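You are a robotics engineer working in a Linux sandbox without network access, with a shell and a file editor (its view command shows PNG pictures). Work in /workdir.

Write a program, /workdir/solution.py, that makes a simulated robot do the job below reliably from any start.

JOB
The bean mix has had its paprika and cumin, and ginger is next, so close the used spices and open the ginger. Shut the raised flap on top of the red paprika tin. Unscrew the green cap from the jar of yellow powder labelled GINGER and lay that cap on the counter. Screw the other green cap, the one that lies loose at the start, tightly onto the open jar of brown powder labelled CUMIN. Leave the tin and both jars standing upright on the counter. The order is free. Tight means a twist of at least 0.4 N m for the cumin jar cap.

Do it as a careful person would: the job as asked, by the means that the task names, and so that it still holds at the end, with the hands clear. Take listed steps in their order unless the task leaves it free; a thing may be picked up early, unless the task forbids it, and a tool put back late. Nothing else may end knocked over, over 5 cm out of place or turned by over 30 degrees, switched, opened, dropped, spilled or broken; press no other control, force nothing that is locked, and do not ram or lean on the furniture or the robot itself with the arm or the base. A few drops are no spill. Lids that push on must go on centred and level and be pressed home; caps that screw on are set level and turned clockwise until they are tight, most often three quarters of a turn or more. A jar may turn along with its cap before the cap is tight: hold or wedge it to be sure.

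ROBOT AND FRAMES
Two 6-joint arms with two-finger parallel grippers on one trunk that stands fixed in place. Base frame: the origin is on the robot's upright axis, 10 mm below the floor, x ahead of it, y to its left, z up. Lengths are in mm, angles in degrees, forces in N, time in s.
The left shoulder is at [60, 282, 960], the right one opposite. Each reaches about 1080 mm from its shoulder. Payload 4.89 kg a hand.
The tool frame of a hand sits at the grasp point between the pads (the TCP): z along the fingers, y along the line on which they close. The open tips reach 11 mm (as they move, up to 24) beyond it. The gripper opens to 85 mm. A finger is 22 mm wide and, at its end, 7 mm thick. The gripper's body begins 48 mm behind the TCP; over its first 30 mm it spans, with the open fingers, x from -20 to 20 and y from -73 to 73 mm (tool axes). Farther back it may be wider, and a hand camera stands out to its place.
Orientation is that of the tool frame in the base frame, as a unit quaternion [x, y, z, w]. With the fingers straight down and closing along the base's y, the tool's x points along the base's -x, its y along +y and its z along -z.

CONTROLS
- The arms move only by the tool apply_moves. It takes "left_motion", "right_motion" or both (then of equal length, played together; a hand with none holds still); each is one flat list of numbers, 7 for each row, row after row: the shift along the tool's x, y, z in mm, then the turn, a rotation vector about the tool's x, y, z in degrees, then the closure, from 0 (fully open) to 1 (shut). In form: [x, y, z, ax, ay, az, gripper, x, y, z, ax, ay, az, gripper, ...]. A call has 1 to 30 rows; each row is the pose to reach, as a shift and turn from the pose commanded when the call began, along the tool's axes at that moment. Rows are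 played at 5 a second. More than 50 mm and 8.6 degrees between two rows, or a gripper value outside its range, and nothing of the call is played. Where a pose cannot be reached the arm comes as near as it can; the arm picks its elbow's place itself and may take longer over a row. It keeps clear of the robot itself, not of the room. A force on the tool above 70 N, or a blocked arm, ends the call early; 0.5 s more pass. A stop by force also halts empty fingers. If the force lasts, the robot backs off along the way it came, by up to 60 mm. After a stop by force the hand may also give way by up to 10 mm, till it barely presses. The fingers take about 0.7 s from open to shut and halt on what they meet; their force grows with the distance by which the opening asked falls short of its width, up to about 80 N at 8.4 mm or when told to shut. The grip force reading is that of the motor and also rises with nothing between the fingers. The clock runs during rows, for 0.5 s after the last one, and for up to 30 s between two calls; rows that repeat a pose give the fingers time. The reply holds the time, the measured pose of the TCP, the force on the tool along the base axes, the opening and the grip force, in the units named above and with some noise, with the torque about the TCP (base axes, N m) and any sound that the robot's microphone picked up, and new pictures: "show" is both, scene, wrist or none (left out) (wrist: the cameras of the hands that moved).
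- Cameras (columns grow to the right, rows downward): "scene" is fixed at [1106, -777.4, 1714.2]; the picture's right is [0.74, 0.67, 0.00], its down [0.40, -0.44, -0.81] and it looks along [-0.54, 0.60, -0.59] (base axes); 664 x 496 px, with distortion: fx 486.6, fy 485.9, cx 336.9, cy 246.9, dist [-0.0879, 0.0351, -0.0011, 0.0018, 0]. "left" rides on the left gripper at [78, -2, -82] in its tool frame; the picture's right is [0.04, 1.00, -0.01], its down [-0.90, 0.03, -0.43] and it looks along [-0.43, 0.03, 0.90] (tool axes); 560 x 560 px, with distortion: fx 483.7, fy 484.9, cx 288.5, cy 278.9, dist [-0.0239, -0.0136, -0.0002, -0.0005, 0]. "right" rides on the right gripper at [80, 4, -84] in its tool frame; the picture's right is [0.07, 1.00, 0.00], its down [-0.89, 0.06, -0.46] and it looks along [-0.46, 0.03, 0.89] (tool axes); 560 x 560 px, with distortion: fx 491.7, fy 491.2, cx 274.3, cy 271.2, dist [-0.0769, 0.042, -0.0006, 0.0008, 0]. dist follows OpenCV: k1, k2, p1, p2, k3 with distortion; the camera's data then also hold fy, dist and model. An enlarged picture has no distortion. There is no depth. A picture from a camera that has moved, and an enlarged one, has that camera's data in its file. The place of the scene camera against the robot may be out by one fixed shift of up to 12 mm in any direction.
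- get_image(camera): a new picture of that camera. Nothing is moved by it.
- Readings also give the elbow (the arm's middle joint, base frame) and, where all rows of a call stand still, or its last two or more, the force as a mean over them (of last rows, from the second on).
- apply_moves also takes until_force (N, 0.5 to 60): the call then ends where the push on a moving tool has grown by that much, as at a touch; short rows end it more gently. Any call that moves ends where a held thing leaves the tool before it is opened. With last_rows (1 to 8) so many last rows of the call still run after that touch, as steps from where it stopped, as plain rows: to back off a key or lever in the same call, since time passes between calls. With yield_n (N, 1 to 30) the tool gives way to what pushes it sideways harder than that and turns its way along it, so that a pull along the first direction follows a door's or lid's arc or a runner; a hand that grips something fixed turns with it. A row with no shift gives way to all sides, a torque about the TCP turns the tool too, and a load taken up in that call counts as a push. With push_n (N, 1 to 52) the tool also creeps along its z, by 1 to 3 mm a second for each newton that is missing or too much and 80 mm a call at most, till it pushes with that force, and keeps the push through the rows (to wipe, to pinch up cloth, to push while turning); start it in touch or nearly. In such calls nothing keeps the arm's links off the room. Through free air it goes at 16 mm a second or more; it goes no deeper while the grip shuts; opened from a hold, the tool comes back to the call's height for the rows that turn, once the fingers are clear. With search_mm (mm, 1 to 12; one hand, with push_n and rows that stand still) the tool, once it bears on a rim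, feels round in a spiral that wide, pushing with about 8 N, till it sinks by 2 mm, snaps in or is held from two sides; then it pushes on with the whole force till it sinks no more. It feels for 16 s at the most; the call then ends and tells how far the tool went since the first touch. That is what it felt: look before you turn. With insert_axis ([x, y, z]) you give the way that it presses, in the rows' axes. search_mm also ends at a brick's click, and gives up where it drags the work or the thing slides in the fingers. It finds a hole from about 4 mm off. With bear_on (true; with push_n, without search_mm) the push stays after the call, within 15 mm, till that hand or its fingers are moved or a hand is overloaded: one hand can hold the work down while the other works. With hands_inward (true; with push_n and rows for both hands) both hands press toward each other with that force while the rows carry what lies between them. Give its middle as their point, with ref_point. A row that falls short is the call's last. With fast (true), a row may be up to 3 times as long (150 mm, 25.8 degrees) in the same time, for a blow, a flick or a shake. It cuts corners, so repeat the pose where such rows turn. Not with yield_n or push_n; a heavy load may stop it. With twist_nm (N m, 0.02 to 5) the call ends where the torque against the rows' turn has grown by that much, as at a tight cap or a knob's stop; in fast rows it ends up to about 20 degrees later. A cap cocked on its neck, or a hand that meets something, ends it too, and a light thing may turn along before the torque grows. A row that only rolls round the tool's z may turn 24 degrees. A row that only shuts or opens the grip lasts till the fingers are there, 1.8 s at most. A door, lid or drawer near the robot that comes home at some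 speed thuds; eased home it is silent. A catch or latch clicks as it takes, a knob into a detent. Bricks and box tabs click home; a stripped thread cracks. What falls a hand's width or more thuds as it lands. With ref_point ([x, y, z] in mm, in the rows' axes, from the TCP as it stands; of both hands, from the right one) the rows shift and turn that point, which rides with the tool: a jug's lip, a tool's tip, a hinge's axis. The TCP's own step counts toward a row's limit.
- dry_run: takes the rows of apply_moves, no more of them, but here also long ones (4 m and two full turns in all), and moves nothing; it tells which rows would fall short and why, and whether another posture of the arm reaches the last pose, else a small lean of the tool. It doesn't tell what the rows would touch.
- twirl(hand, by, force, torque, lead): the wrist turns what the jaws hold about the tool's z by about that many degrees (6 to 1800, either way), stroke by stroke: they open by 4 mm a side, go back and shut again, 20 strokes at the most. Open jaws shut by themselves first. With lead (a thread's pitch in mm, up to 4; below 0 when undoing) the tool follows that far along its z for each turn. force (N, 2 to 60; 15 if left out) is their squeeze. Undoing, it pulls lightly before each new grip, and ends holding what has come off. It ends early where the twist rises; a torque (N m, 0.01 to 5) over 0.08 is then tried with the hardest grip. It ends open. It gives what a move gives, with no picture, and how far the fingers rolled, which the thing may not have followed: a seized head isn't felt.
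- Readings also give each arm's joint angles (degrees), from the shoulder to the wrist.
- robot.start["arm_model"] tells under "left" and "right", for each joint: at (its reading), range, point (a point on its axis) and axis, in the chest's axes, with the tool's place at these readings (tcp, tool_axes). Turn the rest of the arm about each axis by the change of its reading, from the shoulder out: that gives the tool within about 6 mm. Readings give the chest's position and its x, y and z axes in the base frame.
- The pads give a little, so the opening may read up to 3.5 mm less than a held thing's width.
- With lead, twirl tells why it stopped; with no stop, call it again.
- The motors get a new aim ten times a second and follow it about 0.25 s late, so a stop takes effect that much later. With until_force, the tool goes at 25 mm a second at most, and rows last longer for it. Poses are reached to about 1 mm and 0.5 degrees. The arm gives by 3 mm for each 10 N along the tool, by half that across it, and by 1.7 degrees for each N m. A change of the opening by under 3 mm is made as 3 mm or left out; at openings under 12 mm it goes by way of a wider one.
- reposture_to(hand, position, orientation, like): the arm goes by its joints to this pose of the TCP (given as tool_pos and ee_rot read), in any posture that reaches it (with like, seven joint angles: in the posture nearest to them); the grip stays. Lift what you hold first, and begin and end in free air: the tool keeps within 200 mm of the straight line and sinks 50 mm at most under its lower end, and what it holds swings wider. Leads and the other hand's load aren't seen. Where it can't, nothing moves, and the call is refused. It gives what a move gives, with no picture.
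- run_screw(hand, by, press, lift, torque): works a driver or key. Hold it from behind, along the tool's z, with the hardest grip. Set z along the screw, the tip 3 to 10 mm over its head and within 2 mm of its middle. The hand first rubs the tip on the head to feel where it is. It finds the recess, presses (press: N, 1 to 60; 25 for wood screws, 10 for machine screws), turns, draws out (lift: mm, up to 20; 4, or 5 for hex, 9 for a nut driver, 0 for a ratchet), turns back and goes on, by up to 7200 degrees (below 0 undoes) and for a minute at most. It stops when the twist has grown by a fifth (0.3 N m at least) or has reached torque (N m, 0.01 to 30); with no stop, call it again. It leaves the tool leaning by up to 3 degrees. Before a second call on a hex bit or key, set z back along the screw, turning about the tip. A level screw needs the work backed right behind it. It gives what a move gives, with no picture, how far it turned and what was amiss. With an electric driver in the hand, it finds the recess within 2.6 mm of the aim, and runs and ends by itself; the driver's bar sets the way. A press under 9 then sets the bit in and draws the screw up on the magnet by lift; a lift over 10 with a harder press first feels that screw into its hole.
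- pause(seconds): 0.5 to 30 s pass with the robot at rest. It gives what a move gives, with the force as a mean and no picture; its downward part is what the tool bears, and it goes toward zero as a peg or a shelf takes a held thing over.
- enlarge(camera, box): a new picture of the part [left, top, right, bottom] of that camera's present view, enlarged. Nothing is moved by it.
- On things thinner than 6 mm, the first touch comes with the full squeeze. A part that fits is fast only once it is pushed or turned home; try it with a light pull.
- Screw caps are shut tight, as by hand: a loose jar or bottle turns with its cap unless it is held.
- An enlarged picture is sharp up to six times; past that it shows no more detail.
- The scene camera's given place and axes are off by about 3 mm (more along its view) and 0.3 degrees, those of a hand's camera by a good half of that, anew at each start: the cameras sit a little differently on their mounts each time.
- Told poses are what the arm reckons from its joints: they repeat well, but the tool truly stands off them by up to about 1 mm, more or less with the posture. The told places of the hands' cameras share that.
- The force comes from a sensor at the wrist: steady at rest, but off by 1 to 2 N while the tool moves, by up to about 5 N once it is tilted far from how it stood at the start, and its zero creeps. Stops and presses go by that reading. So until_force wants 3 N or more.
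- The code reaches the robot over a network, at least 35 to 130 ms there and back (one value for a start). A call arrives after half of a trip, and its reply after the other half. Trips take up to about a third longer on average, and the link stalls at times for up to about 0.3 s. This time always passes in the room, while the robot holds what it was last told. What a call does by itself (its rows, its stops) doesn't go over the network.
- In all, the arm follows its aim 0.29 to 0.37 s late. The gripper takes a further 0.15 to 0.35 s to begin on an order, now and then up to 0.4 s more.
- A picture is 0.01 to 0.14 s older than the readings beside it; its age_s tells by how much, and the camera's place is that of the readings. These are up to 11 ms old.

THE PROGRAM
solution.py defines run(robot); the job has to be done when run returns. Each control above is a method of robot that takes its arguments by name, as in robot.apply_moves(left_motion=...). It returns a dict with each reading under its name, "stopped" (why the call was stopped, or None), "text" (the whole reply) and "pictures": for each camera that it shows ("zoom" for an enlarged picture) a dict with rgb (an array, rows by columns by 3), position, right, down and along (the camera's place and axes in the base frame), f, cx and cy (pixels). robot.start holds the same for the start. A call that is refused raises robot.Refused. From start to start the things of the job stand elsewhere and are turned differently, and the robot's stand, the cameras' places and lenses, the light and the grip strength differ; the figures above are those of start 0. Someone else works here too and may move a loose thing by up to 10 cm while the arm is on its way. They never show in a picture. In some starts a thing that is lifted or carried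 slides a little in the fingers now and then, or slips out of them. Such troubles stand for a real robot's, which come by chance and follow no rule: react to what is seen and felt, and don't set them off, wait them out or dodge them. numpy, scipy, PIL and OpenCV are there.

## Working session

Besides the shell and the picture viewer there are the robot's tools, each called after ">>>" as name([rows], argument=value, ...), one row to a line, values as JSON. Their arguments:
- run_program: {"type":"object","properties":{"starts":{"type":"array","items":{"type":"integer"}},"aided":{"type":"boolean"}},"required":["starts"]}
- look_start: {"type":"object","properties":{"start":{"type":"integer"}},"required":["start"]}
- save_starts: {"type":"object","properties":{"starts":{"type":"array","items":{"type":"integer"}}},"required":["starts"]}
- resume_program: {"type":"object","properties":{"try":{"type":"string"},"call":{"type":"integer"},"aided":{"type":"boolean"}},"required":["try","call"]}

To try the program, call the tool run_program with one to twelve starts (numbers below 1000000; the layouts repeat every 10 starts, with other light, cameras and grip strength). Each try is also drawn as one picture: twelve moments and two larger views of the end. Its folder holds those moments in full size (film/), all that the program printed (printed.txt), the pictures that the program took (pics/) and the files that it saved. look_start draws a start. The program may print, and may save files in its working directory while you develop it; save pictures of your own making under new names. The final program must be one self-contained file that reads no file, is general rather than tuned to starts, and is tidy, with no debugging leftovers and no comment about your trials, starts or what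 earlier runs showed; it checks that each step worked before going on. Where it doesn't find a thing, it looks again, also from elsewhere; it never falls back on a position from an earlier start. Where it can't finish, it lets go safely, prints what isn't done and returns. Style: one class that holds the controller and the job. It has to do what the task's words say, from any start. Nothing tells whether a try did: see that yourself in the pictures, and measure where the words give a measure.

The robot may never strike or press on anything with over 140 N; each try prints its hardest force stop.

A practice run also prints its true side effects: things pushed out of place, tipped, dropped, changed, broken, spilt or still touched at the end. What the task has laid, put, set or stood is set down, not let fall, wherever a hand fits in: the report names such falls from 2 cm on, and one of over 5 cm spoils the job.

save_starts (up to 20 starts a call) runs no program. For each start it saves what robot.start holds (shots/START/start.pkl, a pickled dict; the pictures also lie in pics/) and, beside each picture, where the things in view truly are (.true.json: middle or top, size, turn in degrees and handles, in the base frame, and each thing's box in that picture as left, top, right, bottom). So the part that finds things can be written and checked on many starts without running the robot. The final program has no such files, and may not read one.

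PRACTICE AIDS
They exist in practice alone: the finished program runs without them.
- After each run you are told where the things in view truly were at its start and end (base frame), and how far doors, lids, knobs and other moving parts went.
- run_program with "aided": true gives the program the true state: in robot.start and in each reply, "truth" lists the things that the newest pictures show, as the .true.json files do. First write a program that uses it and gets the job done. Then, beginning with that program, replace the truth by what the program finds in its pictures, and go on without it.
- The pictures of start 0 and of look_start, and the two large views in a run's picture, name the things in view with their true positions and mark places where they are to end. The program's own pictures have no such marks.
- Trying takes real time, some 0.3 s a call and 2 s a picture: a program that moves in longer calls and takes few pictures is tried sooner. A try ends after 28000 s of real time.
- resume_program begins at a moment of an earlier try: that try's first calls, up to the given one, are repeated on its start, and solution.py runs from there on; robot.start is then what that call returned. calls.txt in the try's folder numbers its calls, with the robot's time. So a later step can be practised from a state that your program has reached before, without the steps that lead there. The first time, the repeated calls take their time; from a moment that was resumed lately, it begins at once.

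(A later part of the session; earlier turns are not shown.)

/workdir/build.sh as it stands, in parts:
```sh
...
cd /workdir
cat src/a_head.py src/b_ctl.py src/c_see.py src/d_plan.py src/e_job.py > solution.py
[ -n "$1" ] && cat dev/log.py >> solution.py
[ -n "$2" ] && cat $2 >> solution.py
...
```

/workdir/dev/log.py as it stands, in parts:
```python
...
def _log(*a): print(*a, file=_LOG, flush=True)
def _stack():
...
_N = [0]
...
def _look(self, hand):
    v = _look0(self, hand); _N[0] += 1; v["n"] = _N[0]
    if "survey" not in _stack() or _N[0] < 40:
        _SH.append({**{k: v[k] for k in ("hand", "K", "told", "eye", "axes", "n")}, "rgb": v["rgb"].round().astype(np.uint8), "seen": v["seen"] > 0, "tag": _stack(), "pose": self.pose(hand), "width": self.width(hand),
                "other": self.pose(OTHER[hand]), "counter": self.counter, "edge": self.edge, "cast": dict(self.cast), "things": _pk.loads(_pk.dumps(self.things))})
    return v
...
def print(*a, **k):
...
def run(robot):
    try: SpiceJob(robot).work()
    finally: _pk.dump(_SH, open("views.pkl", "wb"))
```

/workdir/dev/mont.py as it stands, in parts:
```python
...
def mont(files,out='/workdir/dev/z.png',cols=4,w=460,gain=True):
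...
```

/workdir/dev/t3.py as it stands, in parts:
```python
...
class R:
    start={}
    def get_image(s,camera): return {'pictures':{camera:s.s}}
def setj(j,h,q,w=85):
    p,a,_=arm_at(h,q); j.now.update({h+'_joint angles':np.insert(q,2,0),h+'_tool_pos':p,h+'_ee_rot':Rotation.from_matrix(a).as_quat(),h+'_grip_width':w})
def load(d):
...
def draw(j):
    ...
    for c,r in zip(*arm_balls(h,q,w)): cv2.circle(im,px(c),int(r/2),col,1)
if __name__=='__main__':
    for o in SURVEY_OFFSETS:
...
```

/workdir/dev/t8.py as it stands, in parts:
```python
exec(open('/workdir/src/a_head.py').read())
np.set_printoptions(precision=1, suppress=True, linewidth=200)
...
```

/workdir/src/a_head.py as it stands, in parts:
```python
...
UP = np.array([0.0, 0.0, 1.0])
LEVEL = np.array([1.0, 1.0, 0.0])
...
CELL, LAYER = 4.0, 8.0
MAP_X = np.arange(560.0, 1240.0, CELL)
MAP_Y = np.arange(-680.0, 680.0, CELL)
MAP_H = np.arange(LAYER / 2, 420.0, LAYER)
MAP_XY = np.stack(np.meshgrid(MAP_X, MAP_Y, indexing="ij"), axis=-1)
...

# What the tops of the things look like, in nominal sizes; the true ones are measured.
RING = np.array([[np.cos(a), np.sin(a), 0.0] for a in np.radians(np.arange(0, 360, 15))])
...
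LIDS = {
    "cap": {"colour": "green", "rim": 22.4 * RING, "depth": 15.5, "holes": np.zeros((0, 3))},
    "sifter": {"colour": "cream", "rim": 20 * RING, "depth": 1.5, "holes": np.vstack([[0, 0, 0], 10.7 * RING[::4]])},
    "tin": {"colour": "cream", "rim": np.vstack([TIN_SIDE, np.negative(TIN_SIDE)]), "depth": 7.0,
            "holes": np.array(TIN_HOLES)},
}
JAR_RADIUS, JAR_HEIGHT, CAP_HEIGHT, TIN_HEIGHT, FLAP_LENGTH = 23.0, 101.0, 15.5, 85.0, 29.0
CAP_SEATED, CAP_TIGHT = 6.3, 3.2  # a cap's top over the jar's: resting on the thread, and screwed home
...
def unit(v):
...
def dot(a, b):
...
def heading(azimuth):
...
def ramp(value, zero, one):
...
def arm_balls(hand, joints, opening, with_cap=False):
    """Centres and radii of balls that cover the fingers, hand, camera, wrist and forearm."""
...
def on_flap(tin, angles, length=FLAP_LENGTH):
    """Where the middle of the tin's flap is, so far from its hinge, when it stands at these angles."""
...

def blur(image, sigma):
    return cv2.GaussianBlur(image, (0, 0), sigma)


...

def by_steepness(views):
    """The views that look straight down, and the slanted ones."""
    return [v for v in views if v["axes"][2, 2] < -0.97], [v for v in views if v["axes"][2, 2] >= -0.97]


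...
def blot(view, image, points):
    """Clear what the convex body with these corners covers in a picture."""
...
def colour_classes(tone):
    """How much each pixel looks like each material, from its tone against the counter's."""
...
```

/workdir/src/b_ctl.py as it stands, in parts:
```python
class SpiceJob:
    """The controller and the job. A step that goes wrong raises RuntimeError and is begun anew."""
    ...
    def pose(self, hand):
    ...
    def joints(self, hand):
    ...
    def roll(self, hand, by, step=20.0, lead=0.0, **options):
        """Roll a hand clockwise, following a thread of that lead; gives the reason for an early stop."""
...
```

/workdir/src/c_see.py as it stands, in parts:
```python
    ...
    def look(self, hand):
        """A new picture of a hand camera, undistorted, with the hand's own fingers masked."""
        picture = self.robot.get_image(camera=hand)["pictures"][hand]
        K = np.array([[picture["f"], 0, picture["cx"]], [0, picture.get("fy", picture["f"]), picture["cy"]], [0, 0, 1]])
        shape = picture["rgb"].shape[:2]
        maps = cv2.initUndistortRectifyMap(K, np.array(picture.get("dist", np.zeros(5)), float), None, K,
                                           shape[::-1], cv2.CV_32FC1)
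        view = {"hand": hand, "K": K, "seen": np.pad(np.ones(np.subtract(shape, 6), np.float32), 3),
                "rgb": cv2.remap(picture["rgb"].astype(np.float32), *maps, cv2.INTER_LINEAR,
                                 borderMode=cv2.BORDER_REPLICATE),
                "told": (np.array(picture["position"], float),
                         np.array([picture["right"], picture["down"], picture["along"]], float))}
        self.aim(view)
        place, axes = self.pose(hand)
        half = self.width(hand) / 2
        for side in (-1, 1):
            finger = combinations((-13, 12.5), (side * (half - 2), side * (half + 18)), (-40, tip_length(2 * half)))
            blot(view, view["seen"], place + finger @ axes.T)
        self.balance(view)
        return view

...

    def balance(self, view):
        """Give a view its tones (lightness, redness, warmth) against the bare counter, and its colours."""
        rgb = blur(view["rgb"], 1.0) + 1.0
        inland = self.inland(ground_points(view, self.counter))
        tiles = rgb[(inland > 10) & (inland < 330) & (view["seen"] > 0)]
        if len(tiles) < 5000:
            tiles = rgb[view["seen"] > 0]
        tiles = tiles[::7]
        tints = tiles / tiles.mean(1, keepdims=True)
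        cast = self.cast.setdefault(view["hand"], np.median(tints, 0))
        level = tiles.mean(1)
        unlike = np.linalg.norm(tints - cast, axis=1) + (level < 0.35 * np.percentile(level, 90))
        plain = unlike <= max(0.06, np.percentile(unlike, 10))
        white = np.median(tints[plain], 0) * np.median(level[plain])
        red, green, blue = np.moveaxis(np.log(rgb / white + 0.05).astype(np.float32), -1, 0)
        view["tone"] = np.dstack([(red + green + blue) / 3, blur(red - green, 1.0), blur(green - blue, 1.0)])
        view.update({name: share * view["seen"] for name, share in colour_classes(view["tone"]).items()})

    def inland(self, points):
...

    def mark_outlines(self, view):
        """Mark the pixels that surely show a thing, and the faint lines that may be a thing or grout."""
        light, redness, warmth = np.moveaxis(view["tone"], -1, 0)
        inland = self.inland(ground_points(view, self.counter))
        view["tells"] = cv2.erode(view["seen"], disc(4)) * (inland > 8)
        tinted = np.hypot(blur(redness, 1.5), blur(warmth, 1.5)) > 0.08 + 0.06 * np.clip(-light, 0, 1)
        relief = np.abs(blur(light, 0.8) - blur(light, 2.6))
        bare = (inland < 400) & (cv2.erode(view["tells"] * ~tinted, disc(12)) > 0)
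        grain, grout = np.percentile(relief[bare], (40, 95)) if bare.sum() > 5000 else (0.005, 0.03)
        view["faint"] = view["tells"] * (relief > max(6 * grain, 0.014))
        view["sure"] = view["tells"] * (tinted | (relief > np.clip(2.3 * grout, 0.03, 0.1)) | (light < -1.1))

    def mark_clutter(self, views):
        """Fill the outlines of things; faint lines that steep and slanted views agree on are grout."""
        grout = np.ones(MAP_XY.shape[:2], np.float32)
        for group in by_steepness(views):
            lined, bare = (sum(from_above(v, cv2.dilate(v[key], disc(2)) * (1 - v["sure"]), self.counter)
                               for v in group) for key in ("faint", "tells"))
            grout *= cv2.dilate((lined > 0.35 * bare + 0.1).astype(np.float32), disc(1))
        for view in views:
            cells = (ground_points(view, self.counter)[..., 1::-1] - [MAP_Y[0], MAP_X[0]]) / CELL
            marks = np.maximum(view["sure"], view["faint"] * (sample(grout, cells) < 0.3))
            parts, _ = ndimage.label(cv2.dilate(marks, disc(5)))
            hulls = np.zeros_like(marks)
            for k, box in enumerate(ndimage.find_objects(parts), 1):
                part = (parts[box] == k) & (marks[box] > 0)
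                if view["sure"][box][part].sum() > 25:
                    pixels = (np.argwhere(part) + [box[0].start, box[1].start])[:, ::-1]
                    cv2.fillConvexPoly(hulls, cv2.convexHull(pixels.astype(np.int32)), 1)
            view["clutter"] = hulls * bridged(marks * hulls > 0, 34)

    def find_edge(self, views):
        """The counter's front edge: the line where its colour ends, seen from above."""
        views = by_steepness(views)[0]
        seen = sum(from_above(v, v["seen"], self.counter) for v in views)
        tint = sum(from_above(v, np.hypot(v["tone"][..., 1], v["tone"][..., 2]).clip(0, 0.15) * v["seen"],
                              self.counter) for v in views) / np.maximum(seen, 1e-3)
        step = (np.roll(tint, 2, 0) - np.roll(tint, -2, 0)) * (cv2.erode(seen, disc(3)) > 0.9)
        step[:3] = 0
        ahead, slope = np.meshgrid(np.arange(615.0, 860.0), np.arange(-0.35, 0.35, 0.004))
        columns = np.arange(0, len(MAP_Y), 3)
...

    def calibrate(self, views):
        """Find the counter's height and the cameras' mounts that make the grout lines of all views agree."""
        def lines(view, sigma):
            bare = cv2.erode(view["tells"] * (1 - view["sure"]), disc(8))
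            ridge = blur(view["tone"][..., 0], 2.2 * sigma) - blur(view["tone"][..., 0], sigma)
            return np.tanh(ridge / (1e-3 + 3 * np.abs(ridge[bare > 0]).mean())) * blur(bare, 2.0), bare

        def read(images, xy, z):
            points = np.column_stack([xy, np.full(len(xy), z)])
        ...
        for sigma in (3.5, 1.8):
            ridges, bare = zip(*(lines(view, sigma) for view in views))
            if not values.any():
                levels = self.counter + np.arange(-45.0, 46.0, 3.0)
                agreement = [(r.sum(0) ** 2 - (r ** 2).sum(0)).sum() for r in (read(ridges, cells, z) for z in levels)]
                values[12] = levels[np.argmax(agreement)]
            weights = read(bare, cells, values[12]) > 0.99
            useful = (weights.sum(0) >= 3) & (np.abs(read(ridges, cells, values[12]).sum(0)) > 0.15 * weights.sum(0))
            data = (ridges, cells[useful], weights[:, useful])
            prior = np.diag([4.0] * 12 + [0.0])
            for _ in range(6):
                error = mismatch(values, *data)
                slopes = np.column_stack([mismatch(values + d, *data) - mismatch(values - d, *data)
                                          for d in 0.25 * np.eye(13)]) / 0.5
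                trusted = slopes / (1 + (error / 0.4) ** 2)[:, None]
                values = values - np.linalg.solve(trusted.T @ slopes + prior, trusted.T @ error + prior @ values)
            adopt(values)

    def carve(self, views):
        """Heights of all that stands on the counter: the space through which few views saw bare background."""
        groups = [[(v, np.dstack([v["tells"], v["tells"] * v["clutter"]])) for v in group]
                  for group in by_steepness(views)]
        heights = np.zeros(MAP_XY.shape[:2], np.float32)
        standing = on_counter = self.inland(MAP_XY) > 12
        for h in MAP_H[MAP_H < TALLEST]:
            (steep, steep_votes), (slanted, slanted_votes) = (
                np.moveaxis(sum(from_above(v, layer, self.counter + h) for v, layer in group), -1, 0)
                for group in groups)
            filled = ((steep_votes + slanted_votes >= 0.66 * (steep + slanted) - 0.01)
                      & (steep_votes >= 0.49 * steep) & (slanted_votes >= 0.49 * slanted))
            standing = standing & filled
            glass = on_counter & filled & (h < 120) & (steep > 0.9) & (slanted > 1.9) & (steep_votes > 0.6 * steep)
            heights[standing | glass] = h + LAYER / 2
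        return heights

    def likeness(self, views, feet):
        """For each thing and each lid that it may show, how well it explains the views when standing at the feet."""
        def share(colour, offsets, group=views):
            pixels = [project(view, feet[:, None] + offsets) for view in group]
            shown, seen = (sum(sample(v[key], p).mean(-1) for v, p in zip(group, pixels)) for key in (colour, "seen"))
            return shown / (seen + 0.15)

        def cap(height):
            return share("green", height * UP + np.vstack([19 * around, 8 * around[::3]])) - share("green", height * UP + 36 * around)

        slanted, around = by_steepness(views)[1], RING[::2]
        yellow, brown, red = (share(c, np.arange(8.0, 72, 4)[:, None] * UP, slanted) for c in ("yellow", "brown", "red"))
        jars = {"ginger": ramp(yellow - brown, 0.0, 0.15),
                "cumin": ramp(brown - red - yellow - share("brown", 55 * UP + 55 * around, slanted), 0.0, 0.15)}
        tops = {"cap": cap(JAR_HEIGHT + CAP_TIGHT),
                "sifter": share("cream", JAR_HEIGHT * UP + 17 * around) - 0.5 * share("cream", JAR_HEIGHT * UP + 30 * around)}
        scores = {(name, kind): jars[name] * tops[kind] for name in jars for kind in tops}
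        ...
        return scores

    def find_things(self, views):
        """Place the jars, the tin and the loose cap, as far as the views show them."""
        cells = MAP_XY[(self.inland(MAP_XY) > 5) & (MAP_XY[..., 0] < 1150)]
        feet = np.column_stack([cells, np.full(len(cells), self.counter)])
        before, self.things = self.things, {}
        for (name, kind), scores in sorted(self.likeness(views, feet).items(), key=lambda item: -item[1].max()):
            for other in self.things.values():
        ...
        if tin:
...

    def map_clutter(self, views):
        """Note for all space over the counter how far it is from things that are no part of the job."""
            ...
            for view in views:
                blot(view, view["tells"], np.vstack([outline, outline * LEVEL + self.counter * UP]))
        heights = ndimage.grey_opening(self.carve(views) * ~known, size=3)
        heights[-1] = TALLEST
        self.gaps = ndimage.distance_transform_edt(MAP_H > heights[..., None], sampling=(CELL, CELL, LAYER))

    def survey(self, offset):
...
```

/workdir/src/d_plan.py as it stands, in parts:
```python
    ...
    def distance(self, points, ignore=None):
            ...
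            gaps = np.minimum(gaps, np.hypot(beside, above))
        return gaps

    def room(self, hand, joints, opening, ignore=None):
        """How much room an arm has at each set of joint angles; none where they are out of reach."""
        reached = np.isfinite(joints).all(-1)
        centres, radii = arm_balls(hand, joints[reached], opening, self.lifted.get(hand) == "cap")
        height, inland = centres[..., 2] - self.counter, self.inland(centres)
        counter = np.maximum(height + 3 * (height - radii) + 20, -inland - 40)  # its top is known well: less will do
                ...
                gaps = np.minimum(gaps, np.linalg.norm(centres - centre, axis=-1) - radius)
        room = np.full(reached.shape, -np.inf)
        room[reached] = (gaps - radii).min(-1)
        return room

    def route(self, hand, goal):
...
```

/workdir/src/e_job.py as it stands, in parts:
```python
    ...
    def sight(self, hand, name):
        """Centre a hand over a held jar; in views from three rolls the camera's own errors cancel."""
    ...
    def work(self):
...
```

```bash
cd /workdir && cp -r src dev/src_v1 && python - <<'EOF'
def sub(f,a,b):
    s=open(f).read(); assert s.count(a)==1,(f,s.count(a),a); open(f,'w').write(s.replace(a,b))
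def between(f,a,b,new):
    s=open(f).read(); i=s.index(a); k=s.index(b,i) if b else len(s); open(f,'w').write(s[:i]+new+s[k:])
A,C,D='src/a_head.py','src/c_see.py','src/d_plan.py'
between(A,'def blur(image, sigma):',None,'''def as_float(image):
    """The values of a layer of a view; these are stored as masks, bytes or half floats to save memory."""
    return image * np.float32(1 / 255) if image.dtype == np.uint8 else image.astype(np.float32, copy=False)


def blur(image, sigma):
    return cv2.GaussianBlur(as_float(image), (0, 0), sigma)


def disc(radius):
    return cv2.getStructuringElement(cv2.MORPH_ELLIPSE, (2 * int(radius) + 1,) * 2)


def grown(mask, radius):
    return cv2.dilate(mask.astype(np.uint8), disc(radius)) > 0


def shrunk(mask, radius):
    return ~grown(~mask, radius)


def distance_to(mask):
    return cv2.distanceTransform((~mask).astype(np.uint8), cv2.DIST_L2, cv2.DIST_MASK_PRECISE)


def bridged(mask, reach):
    """The mask with gaps narrower than twice the reach closed and its hollows filled."""
    wide = ndimage.binary_fill_holes(distance_to(np.pad(mask, reach + 1)) <= reach)
    return mask | (distance_to(~wide) > reach)[reach + 1:-reach - 1, reach + 1:-reach - 1]


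def by_steepness(views):
    """The views that look straight down, and the slanted ones."""
    return [v for v in views if v["axes"][2, 2] < -0.97], [v for v in views if v["axes"][2, 2] >= -0.97]


def project(view, points):
    q = (points - view["eye"]) @ (view["K"] @ view["axes"]).T
    return np.clip(q[..., :2] / np.maximum(q[..., 2:], 1e-3), -9999, 9999)


def hull(view, pixels):
    """The mask of the convex hull of these pixels of a view."""
    return cv2.fillConvexPoly(np.zeros(view["seen"].shape, np.uint8), cv2.convexHull(pixels.astype(np.int32)), 1) > 0


def sample(image, pixels):
    """Values of a picture at pixel places of any shape; zero outside it."""
    flat = np.clip(pixels.reshape(-1, 2), -9, 9999).astype(np.float32)
    grid = np.pad(flat, ((0, 512 - len(flat) % 512), (0, 0))).reshape(-1, 512, 2)
    values = cv2.remap(as_float(image), grid, None, cv2.INTER_LINEAR).reshape((-1,) + image.shape[2:])
    return values[:len(flat)].reshape(pixels.shape[:-1] + image.shape[2:])


def from_above(view, image, z):
    """A picture drawn onto the map, as if all it shows lay at height z."""
    cells = np.array([[0, CELL, MAP_X[0]], [CELL, 0, MAP_Y[0]], [0, 0, z]])
    cells[:, 2] -= view["eye"]
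    return cv2.warpPerspective(as_float(image), view["K"] @ view["axes"] @ cells, (len(MAP_Y), len(MAP_X)),
                               flags=cv2.INTER_LINEAR | cv2.WARP_INVERSE_MAP)


def ring_mean(chart, radius):
    """For each cell of the map, the mean over a circle round it."""
    return np.mean([ndimage.shift(chart, radius * way[:2] / CELL, order=1) for way in RING[::2]], axis=0)


def ground_points(view, z):
    """Where each pixel's ray meets the level z."""
    rows, cols = np.indices(view["seen"].shape, np.float32)
    rays = np.dstack([cols, rows, np.ones_like(rows)]) @ np.linalg.inv(view["K"] @ view["axes"]).T.astype(np.float32)
    return view["eye"].astype(np.float32) + rays * (float(z - view["eye"][2]) / np.minimum(rays[..., 2:], -1e-3))


def colour_share(view, colour):
    """How much each pixel looks like a material, from its tone against the counter's."""
    light, redness, warmth = np.moveaxis(as_float(view["tone"]), -1, 0)
    share = as_float(view["seen"])
    for value, corners in zip((np.degrees(np.arctan2(warmth, redness)), np.hypot(redness, warmth), light),
                              COLOURS[colour]):
        share = share * ramp(value, corners[0], corners[1]) * ramp(value, corners[3], corners[2])
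    return share


def close_up(view, point, colour):
    """The part of a view round a lid at that point, with the lid's colour and its small dark spots marked."""
    scale = view["K"][0, 0] / np.linalg.norm(point - view["eye"])
    (left, top), (right, bottom) = (project(view, point) + [[-90 * scale], [90 * scale]]).clip(0).astype(int)
    part = {**view, **{key: as_float(view[key][top:bottom, left:right]) for key in ("seen", "tone")},
            "K": view["K"] - [[0, 0, left], [0, 0, top], [0, 0, 0]]}
    dents = cv2.morphologyEx(part["tone"][..., 0], cv2.MORPH_BLACKHAT, disc(3 * scale + 1))
    dents = blur(dents / (dents + 0.3), 0.7 * scale)
    return {**part, "colour": colour_share(part, colour), "spots": (dents - blur(dents, 3 * scale)) * part["seen"]}


def showing(views, point):
    """The views in which a good part of a lid at that point is in sight."""
    return [v for v in views if sample(v["seen"], project(v, point + JAR_RADIUS * RING)).mean() > 0.35]


def lid_evidence(lid, view, poses):
    """For a lid at poses (x, y, z, yaw, scale): how well its colour, rim and holes show, and how much is in sight."""
    along = heading(poses[:, 3])
    frames = np.stack([along, np.cross(UP, along), np.broadcast_to(UP, along.shape)], 1) * poses[:, 4, None, None]
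    centres = poses[:, None, :3]
    outward = unit(np.cross(np.roll(lid["rim"], -1, 0) - np.roll(lid["rim"], 1, 0), UP)) @ frames
    rim = centres + lid["rim"] @ frames
    rim[..., 2] -= lid["depth"] * poses[:, 4:] * (dot(view["eye"] - rim, outward) > 0)
    on_rim = project(view, rim)
    step = project(view, rim + outward) - on_rim
    seen = sample(view["seen"], on_rim)
    inside = (sample(view["colour"], on_rim - 3 * step) + sample(view["colour"], on_rim - 7 * step)) / 2
    outside = sample(view["colour"], on_rim + 5 * step)
    jump = (sample(view["tone"], on_rim + 0.9 * step) - sample(view["tone"], on_rim - 0.9 * step)) * [0.5, 1.5, 1.5]
    jump = np.sqrt(dot(jump, jump))
    holes = sample(view["spots"], project(view, centres + lid["holes"] @ frames)).sum(-1) / max(len(lid["holes"]), 1)
    return np.stack([(seen * inside * (1 - 0.5 * outside)).mean(-1), (seen * inside * jump / (jump + 0.2)).mean(-1),
                     holes, seen.mean(-1)], axis=-1)


def fit_lid(kind, views, pose, spread):
    """The pose near the given one at which a lid best explains the views, and its evidence there."""
    views = [close_up(view, pose[:3], LIDS[kind]["colour"]) for view in showing(views, pose[:3])]
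    chance = np.random.default_rng(0)
    spread, best = np.array(spread, float), pose[None]
    for narrowing in 0.55 ** np.arange(9):
        poses = best[chance.integers(len(best), size=1500)] + chance.normal(size=(1500, 5)) * spread * narrowing
        poses[::2, 3] += 180 * (spread[3] >= 90)
        poses = np.vstack([best, poses])
        totals = sum((lid_evidence(LIDS[kind], view, poses) for view in views), np.zeros((len(poses), 4)))
        evidence = totals[:, :3] / np.maximum(totals[:, 3:], 0.7 * len(views) + 1e-3)
        strain = (((poses - pose) / np.maximum(spread, 1e-6))[:, [0, 1, 2, 4]] ** 2).sum(-1)
        ranks = np.argsort(0.004 * strain - evidence @ [0.5, 1.0, 1.0])
        best = poses[ranks[:25]]
    return best[0], evidence[ranks[0]]


def flap_angle(tin, views):
    """The angle at which the flap's end stands out most clearly in the views."""
    angles = np.arange(20.0, 131, 2)
    across = np.outer((-11, -5, 5, 11), heading(tin["yaw"] + 90))
    points = np.hstack([on_flap(tin, angles, length)[:, None] + across for length in (22, 25, 28)])
    shown = sum(sample(colour_share(view, "cream"), project(view, points)).mean(-1) for view in views)
    narrow, wide = (ndimage.gaussian_filter1d(shown, sigma, mode="nearest") for sigma in (1.5, 6))
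    return angles[(narrow - wide)[angles < 110].argmax()]


''')
sub(A,'''def as_float(image):
    """The values of a layer of a view; these are stored as masks, bytes or half floats to save memory."""
    return image * np.float32(1 / 255) if image.dtype == np.uint8 else image.astype(np.float32, copy=False)
''','''def as_float(image):
    return image.astype(np.float32, copy=False)
''')
sub(A,'''# What the tops of the things look like''','''# Hue, chroma and lightness of materials against the counter: from where on, surely, surely, up to where.
COLOURS = {
    "green": ((92, 104, 135, 150), (0.08, 0.17, 8, 9), (-9, -8, -0.55, -0.25)),
    "yellow": ((56, 64, 84, 92), (0.14, 0.26, 8, 9), (-1.2, -0.8, 8, 9)),
    "brown": ((38, 46, 64, 72), (0.14, 0.26, 8, 9), (-9, -8, -0.4, -0.1)),
    "red": ((5, 15, 38, 46), (0.2, 0.35, 8, 9), (-9, -8, 8, 9)),
    "cream": ((25, 42, 78, 92), (0.04, 0.075, 0.22, 0.3), (-0.75, -0.45, 8, 9)),
}

# What the tops of the things look like''')
sub(C,'np.ones(np.subtract(shape, 6), np.float32), 3),\n                "rgb": cv2.remap(picture["rgb"].astype(np.float32), *maps, cv2.INTER_LINEAR,\n                                 borderMode=cv2.BORDER_REPLICATE),\n','np.ones(np.subtract(shape, 6), bool), 3),\n')
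sub(C,'''            blot(view, view["seen"], place + finger @ axes.T)
        self.balance(view)''','''            view["seen"] &= ~hull(view, project(view, place + finger @ axes.T))
        self.balance(view, cv2.remap(as_float(picture["rgb"]), *maps, cv2.INTER_LINEAR, borderMode=cv2.BORDER_REPLICATE))''')
sub(C,'''    def balance(self, view):
        """Give a view its tones (lightness, redness, warmth) against the bare counter, and its colours."""
        rgb = blur(view["rgb"], 1.0) + 1.0''','''    def balance(self, view, rgb):
        """Give a view its tones (lightness, redness, warmth) against the bare counter."""
        rgb = blur(rgb, 1.0) + 1.0''')
sub(C,'& (view["seen"] > 0)]','& view["seen"]]'); sub(C,'rgb[view["seen"] > 0]','rgb[view["seen"]]')
sub(C,'''        view["tone"] = np.dstack([(red + green + blue) / 3, blur(red - green, 1.0), blur(green - blue, 1.0)])
        view.update({name: share * view["seen"] for name, share in colour_classes(view["tone"]).items()})
''','''        tone = [(red + green + blue) / 3, blur(red - green, 1.0), blur(green - blue, 1.0)]
        view["tone"] = np.dstack(tone).astype(np.float16)
''')
between(C,'    def mark_outlines','    def calibrate','''    def mark_outlines(self, view):
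        """Mark the pixels that surely show a thing, and the faint lines that may be a thing or grout."""
        light, redness, warmth = np.moveaxis(view["tone"], -1, 0)
        inland = self.inland(ground_points(view, self.counter))
        view["tells"] = shrunk(view["seen"], 4) & (inland > 8)
        tinted = np.hypot(blur(redness, 1.5), blur(warmth, 1.5)) > 0.08 + 0.06 * np.clip(-light, 0, 1)
        relief = np.abs(blur(light, 0.8) - blur(light, 2.6))
        bare = (inland < 400) & shrunk(view["tells"] & ~tinted, 12)
        grain, grout = np.percentile(relief[bare], (40, 95)) if bare.sum() > 5000 else (0.005, 0.03)
        view["faint"] = view["tells"] & (relief > max(6 * grain, 0.014))
        view["sure"] = view["tells"] & (tinted | (relief > np.clip(2.3 * grout, 0.03, 0.1)) | (light < -1.1))

    def mark_clutter(self, views):
        """Fill the outlines of things; faint lines that steep and slanted views agree on are grout."""
        grout = np.ones(MAP_XY.shape[:2], bool)
        for group in by_steepness(views):
            lined, bare = (sum(from_above(v, grown(v[key], 2) & ~v["sure"], self.counter) for v in group)
                           for key in ("faint", "tells"))
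            grout &= grown(lined > 0.35 * bare + 0.1, 1)
        for view in views:
            cells = (ground_points(view, self.counter)[..., 1::-1] - [MAP_Y[0], MAP_X[0]]) / CELL
            marks = view["sure"] | view.pop("faint") & (sample(grout, cells) < 0.3)
            parts = ndimage.label(grown(marks, 5))[0] * marks
            hulls = np.zeros_like(marks)
            for part in np.flatnonzero(np.bincount(parts[view["sure"]]) > 25):
                hulls |= hull(view, np.argwhere(parts.T == part))
            view["clutter"] = hulls & bridged(marks & hulls, 34)

    def find_edge(self, views):
        """The counter's front edge: the line where its colour ends, seen from above."""
        views = by_steepness(views)[0]
        seen = sum(from_above(v, v["seen"], self.counter) for v in views)
        tint = sum(from_above(v, np.hypot(v["tone"][..., 1], v["tone"][..., 2]).clip(0, 0.15) * v["seen"],
                              self.counter) for v in views) / np.maximum(seen, 1e-3)
        step = (np.roll(tint, 2, 0) - np.roll(tint, -2, 0)) * shrunk(seen > 0.9, 3)
        step[:3] = 0
        step, aheads, slopes = blur(step, 1.0), np.arange(615.0, 860.0), np.arange(-0.35, 0.35, 0.004)
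        rows = ((aheads[:, None] + slope * MAP_Y - MAP_X[0]) / CELL for slope in slopes)
        scores = np.array([sample(step, np.dstack(np.broadcast_arrays(range(len(MAP_Y)), r))).sum(-1) for r in rows])
        self.edge = (aheads[scores.max(0).argmax()], slopes[scores.max(1).argmax()])

''')
sub(C,'''            bare = cv2.erode(view["tells"] * (1 - view["sure"]), disc(8))''','''            bare = shrunk(view["tells"] & ~view["sure"], 8)''')
sub(C,'ridge[bare > 0]','ridge[bare]')
sub(C,'''        groups = [[(v, np.dstack([v["tells"], v["tells"] * v["clutter"]])) for v in group]
                  for group in by_steepness(views)]
''','')
sub(C,'''            (steep, steep_votes), (slanted, slanted_votes) = (
                np.moveaxis(sum(from_above(v, layer, self.counter + h) for v, layer in group), -1, 0)
                for group in groups)''','''            steep, steep_votes, slanted, slanted_votes = (sum(from_above(v, v[key], self.counter + h) for v in group)
                                                          for group in by_steepness(views) for key in ("tells", "clutter"))''')
between(C,'    def likeness','    def find_things','''    def likeness(self, views):
        """For each thing and each lid that it may show, how well it explains the views in each cell of the map."""
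        def shares(colour, heights, radii, group=views):
            shown = seen = 0
            for view in group:
                image = colour_share(view, colour)
                shown += np.mean([from_above(view, image, self.counter + h) for h in heights], axis=0)
                seen += np.mean([from_above(view, view["seen"], self.counter + h) for h in heights], axis=0)
            return [ring_mean(shown, radius) / (ring_mean(seen, radius) + 0.15) for radius in radii]

        def pattern(colour, heights, weights, group=views):
            return np.tensordot(list(weights.values()), shares(colour, heights, weights, group), 1)

        slanted = by_steepness(views)[1]
        yellow, brown, red = (pattern(c, range(8, 72, 4), {0: 1}, slanted) for c in ("yellow", "brown", "red"))
        jars = {"ginger": ramp(yellow - brown, 0.0, 0.15),
                "cumin": ramp(brown - red - yellow - pattern("brown", [55], {55: 1}, slanted), 0.0, 0.15)}
        green_disc = {8: 0.25, 19: 0.75, 36: -1}
        tops = {"cap": pattern("green", [JAR_HEIGHT + CAP_TIGHT], green_disc),
                "sifter": pattern("cream", [JAR_HEIGHT], {17: 1, 30: -0.5})}
        scores = {(name, kind): jars[name] * tops[kind] for name in jars for kind in tops}
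        scores["cap", "cap"] = pattern("green", [CAP_HEIGHT], green_disc)
        body = pattern("red", (10, 30, 50), {22: 1, 70: -1}, slanted)
        scores["tin", "tin"] = pattern("cream", [TIN_HEIGHT], {7: 0.25, 15: 0.75}) * ramp(body, 0.02, 0.2)
        return scores

''')
sub(C,'''        def shares(colour, heights, radii, group=views):
''','''        def pattern(colour, heights, weights, group=views):
            """How much of a colour shows at these heights on circles round each cell, weighted by their radii."""
''')
sub(C,'''            return [ring_mean(shown, radius) / (ring_mean(seen, radius) + 0.15) for radius in radii]

        def pattern(colour, heights, weights, group=views):
            return np.tensordot(list(weights.values()), shares(colour, heights, weights, group), 1)
''','''            return sum(weight * ring_mean(shown, r) / (ring_mean(seen, r) + 0.15) for r, weight in weights.items())
''')
sub(C,'''        cells = MAP_XY[(self.inland(MAP_XY) > 5) & (MAP_XY[..., 0] < 1150)]
        feet = np.column_stack([cells, np.full(len(cells), self.counter)])
''','''        near = (self.inland(MAP_XY) > 5) & (MAP_XY[..., 0] < 1150)
        feet = np.column_stack([MAP_XY[near], np.full(near.sum(), self.counter)])
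        likeness = {key: scores[near] for key, scores in self.likeness(views).items()}
''')
sub(C,'sorted(self.likeness(views, feet).items(),','sorted(likeness.items(),')
sub(C,'''                blot(view, view["tells"], np.vstack([outline, outline * LEVEL + self.counter * UP]))
''','''                view["tells"] &= ~hull(view, project(view, np.vstack([outline, outline * LEVEL + self.counter * UP])))
                view["clutter"] &= view["tells"]
''')
sub(C,'''        self.gaps = ndimage.distance_transform_edt(MAP_H > heights[..., None], sampling=(CELL, CELL, LAYER))
''','''        self.gaps = gaps_over(heights)
''')
sub(A,'''def by_steepness(views):''','''def gaps_over(heights):
    """For all space over the map, how far it is from columns of these heights."""
    gaps = np.full(heights.shape + MAP_H.shape, np.inf, np.float32)
    for k, h in enumerate(MAP_H[MAP_H <= heights.max()]):
        beside = CELL * distance_to(heights >= h)[..., None]
        gaps[..., k:] = np.minimum(gaps[..., k:], np.hypot(beside, as_float(MAP_H[k:] - h)))
    return gaps


def by_steepness(views):''')
sub(D,'''        reached = np.isfinite(joints).all(-1)
        centres, radii = arm_balls(hand, joints[reached], opening, self.lifted.get(hand) == "cap")
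        height''','''        sets = joints.reshape(-1, 6)
        reached, room = np.flatnonzero(np.isfinite(sets).all(-1)), np.full(len(sets), -np.inf)
        for batch in np.array_split(reached, len(reached) // 2000 + 1):
            centres, radii = arm_balls(hand, sets[batch], opening, self.lifted.get(hand) == "cap")
            room[batch] = (self.gaps_of(hand, centres, radii, ignore) - radii).min(-1)
        return room.reshape(joints.shape[:-1])

    def gaps_of(self, hand, centres, radii, ignore):
        """How far the centres of an arm's balls are from the things, the furniture and the other arm at its work."""
        height''')
sub(D,'''        room = np.full(reached.shape, -np.inf)
        room[reached] = (gaps - radii).min(-1)
        return room
''','''        return gaps
''')
EOF
python dev/t9.py
```

```text
base 94
look           0.5s now 41 peak 62 rss 158 maxrss 165
edge           0.2s now 41 peak 46 rss 159 maxrss 165
outl           0.5s now 59 peak 72 rss 172 maxrss 177
cal            5.9s now 60 peak 149 rss 193 maxrss 258
things         5.3s now 60 peak 78 rss 194 maxrss 258
clutter        1.8s now 71 peak 94 rss 217 maxrss 258
{'tin': (array([ 860.3, -205.4,  994.1]), 50), 'cap': (array([801.8, 234.8, 924. ]), 185), 'ginger': (array([ 748.9,   74. , 1012.4]), 223), 'cumin': (array([ 901.3,  215.8, 1009.1]), 36)} 908.390987263838
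fold           0.0s now 12 peak 21 rss 217 maxrss 258
press          0.1s now 12 peak 22 rss 217 maxrss 258
hold           8.6s now 11 peak 25 rss 217 maxrss 258
hold           5.2s now 11 peak 25 rss 217 maxrss 258
pick           0.0s now 11 peak 13 rss 217 maxrss 258
lay            0.1s now 11 peak 22 rss 217 maxrss 258
route          0.4s now 11 peak 14 rss 217 maxrss 258
```

```bash
cd /workdir && ls runs/011_start34/pics | head -8; ls runs/011_start34/pics | wc -l; cat runs/011_start34/pics/$(ls runs/011_start34/pics | grep json | sed -n 5p); du -sh runs; df -h . | tail -1; ls runs/011_start34; python -c "
import pickle;t=pickle.load(open('truth/4.pkl','rb'));print(type(t), list(t.items())[:2] if isinstance(t,dict) else t[:2])"
```

```text
000_left.json
000_left.png
000_right.json
000_right.png
000_scene.json
000_scene.png
002_left.json
002_left.png
194
{"position": [423.4, -400.0, 1441.4], "right": [-0.1952, 0.98, 0.0383], "down": [0.7288, 0.1187, 0.6744], "along": [0.6563, 0.1595, -0.7375], "f": 530.2, "cx": 280.5, "cy": 272.8, "fy": 530.1, "dist": [-0.0242, -0.0008, 0.0016, -0.0008, 0], "model": "radial", "age_s": 0.022}2.2G	runs
/dev/vda        252G  3.7G   78G   5% /
calls.txt
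film
film.png
log.txt
map033.pkl
map086.pkl
map176.pkl
map262.pkl
pics
printed.txt
solution.py
views.pkl
<class 'dict'> [('paprika tin sift flap', {'name': 'paprika tin sift flap', 'centre': [857.0, -271.0, 1010.0], 'handles': [[858.0, -273.0, 1023.0]], 'moves': 'turns', 'axis': [0.98, 0.21, 0.0], 'pivot': [856.0, -267.0, 996.0], 'now': 102.5, 'shut_open': [0.0, 105.0]}), ('ginger jar', {'name': 'ginger jar', 'centre': [897.0, -87.0, 960.0], 'size': [46.0, 46.0, 101.0], 'yaw': -91.0, 'tilt': 0, 'foot_top_z': [909.0, 1010.0]})]
```

```bash
cd /workdir && python - <<'EOF'
def sub(f,a,b):
    s=open(f).read(); assert s.count(a)==1,(f,s.count(a),a); open(f,'w').write(s.replace(a,b))
sub('src/c_see.py','''            data = (ridges, cells[useful], weights[:, useful])
            prior = np.diag([4.0] * 12 + [0.0])''','''            data = (ridges, cells[useful][::3], weights[:, useful][:, ::3])
            prior = np.diag([1.5] * 12 + [0.0])''')
sub('dev/log.py','"rgb": v["rgb"].round().astype(np.uint8), "seen": v["seen"] > 0, ','')
sub('dev/log.py','''    if "survey" not in _stack() or _N[0] < 40:''','''    if True:''')
sub('dev/log.py','''    finally: _pk.dump(_SH, open("views.pkl", "wb"))''','''    finally:
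        import resource
        _pk.dump(_SH, open("views.pkl", "wb")); _log("MAXRSS", resource.getrusage(0).ru_maxrss >> 10, "cpu", round(_time.process_time()))''')
EOF
cat > dev/sv.py <<'EOF'
import sys; sys.path.insert(0,'dev')
from t3 import *
import t3, json, re
def pic(d,n):
    f=[x for x in glob.glob('%s/pics/%03d_*.png'%(d,n)) if 'scene' not in x][0]
    p=json.load(open(f[:-3]+'json')); p['rgb']=cv2.imread(f)[...,::-1].copy(); p['cam']=f.split('_')[-1][:-4]; return p
def mounts(d):
    M={}
    for v in pickle.load(open(d+'/views.pkl','rb')):
        (e,a),(p,R_)=v['told'],v['pose']; M.setdefault(v['hand'],(a@(p-e),a@R_))
    return M
def look(j,d,n,M,width=85):
    p=pic(d,n);h=p['cam'];a=np.array([p['right'],p['down'],p['along']]);j.robot.s=p
    j.now={h+'_tool_pos':p['position']+a.T@M[h][0],h+'_ee_rot':Rotation.from_matrix(a.T@M[h][1]).as_quat(),h+'_grip_width':width}
    v=j.look(h);v['n']=n;return v
def surveys(d):
    calls=[l.split() for l in open(d+'/calls.txt')]; im=[int(c[0]) for c in calls if c[-1]=='get_image']
    return [(f,[n for n in im if n<=int(f[-7:-4])][-20:]) for f in sorted(glob.glob(d+'/map*.pkl'))]
def redo(j,d,ns,M):
    V=[look(j,d,n,M) for n in ns]
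    j.find_edge(V)
    for v in V:j.mark_outlines(v)
    j.calibrate(V);j.find_edge(V);j.find_things(V);j.map_clutter(V);return V
if __name__=='__main__':
    EV=[];f0=t3.fit_lid
    def fl(k,*a):
        p,e=f0(k,*a);EV.append('%s %.2f/%.2f/%.2f'%(k[:3],*e));return p,e
    t3.fit_lid=fl; l0=SpiceJob.likeness;L={}
    def lk(s,V):
        r=l0(s,V);near=(s.inland(MAP_XY)>5)&(MAP_XY[...,0]<1150);L.update({a[:2]+b[0]:v[near].max() for (a,b),v in r.items()});return r
    SpiceJob.likeness=lk;out=[]
    for d in sys.argv[1:]:
        if not os.path.exists(d+'/views.pkl'): continue
        M=mounts(d);j=SpiceJob(R());T=pickle.load(open('truth/%s.pkl'%d[-1],'rb'))
        for f,ns in surveys(d):
            EV.clear();redo(j,d,ns,M);m=pickle.load(open(f,'rb'))
            dif=max(np.abs(j.things[k]['top']-v['top']).max() if k in j.things and v['lid']==j.things[k]['lid'] else 999 for k,v in m['things'].items())+999*(len(j.things)!=len(m['things']))
            print(f[5:-4],'dz %.1f/%.1f'%(j.counter-T['ginger jar']['foot_top_z'][0],m['counter']-T['ginger jar']['foot_top_z'][0]),'dif %.1f'%dif,' '.join('%s %.2f'%kv for kv in L.items()).replace('0.','.'),'|',' '.join(EV).replace('0.','.'),flush=True)
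            out.append(draw(j))
    mont(out[:16],cols=4,w=480,gain=False)
EOF
python dev/t9.py | head -8; (python dev/sv.py runs/010_start3[0137] > /tmp/a.txt &  python dev/sv.py runs/011_start* > /tmp/b.txt; wait; cat /tmp/a.txt /tmp/b.txt)
```

```text
base 93
look           0.5s now 41 peak 62 rss 167 maxrss 166
edge           0.2s now 41 peak 46 rss 168 maxrss 168
outl           0.5s now 59 peak 72 rss 172 maxrss 177
cal            3.9s now 59 peak 133 rss 186 maxrss 242
things         5.1s now 60 peak 78 rss 188 maxrss 242
clutter        1.8s now 71 peak 94 rss 222 maxrss 242
{'tin': (array([ 860.3, -205.5,  994.1]), 50), 'cap': (array([801.7, 234.8, 924.1]), 350), 'ginger': (array([ 748.8,   74. , 1012.6]), 344), 'cumin': (array([ 901.3,  215.8, 1009.1]), 95)} 908.4297707574912Traceback (most recent call last):
  File "/workdir/dev/sv.py", line 36, in <module>
    EV.clear();redo(j,d,ns,M);m=pickle.load(open(f,'rb'))
               ~~~~^^^^^^^^^^
  File "/workdir/dev/sv.py", line 20, in redo
    V=[look(j,d,n,M) for n in ns]
       ~~~~^^^^^^^^^
  File "/workdir/dev/sv.py", line 13, in look
    p=pic(d,n);h=p['cam'];a=np.array([p['right'],p['down'],p['along']]);j.robot.s=p
  File "/workdir/dev/sv.py", line 5, in pic
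    f=[x for x in glob.glob('%s/pics/%03d_*.png'%(d,n)) if 'scene' not in x][0]
      ~~~~~~~~~~~~~~~~~~~~~~~~~~~~~~~~~~~~~~~~~~~~~~~~~~~~~~~~~~~~~~~~~~~~~~^^^
IndexError: list index out of range
Traceback (most recent call last):
  File "/workdir/dev/sv.py", line 36, in <module>
    EV.clear();redo(j,d,ns,M);m=pickle.load(open(f,'rb'))
               ~~~~^^^^^^^^^^
  File "/workdir/dev/sv.py", line 20, in redo
    V=[look(j,d,n,M) for n in ns]
       ~~~~^^^^^^^^^
  File "/workdir/dev/sv.py", line 13, in look
    p=pic(d,n);h=p['cam'];a=np.array([p['right'],p['down'],p['along']]);j.robot.s=p
  File "/workdir/dev/sv.py", line 5, in pic
    f=[x for x in glob.glob('%s/pics/%03d_*.png'%(d,n)) if 'scene' not in x][0]
      ~~~~~~~~~~~~~~~~~~~~~~~~~~~~~~~~~~~~~~~~~~~~~~~~~~~~~~~~~~~~~~~~~~~~~~^^^
IndexError: list index out of range
```

```bash
cd /workdir && ls runs/011_start34/pics | grep png | tr '\n' ' ' | cut -c1-900; echo; grep get_image runs/011_start34/calls.txt | cut -d' ' -f1 | tr '\n' ' '
```

```text
000_left.png 000_right.png 000_scene.png 002_left.png 003_right.png 005_left.png 006_right.png 009_left.png 010_right.png 012_left.png 013_right.png 015_left.png 016_right.png 019_left.png 020_right.png 024_left.png 025_right.png 027_left.png 028_right.png 031_left.png 032_right.png 034_left.png 035_right.png 042_right.png 053_right.png 069_left.png 070_right.png 072_left.png 073_right.png 075_left.png 076_right.png 079_left.png 080_right.png 082_left.png 083_right.png 085_left.png 086_right.png 090_left.png 091_right.png 093_left.png 094_right.png 096_left.png 097_right.png 100_left.png 101_right.png 110_right.png 122_right.png 126_left.png 129_left.png 131_left.png 134_left.png 161_right.png 173_left.png 174_right.png 176_left.png 177_right.png 179_left.png 180_right.png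 182_left.png 183_right.png 186_left.png 187_right.png 189_left.png 190_right.png 193_left.png 194_right.png 196_left

2 3 5 6 8 9 11 12 14 15 17 18 21 22 24 25 27 28 30 31 36 44 56 57 59 60 62 63 65 66 68 69 71 72 75 76 78 79 81 82 84 85 91 101 105 107 109 112 135 145 146 148 149 151 152 154 155 157 158 160 161 164 165 167 168 170 171 173 174 181 191 195 197 199 231 232 234 235 237 238 240 241 243 244 246 247 250 251 253 254 256 257 259 260 
```

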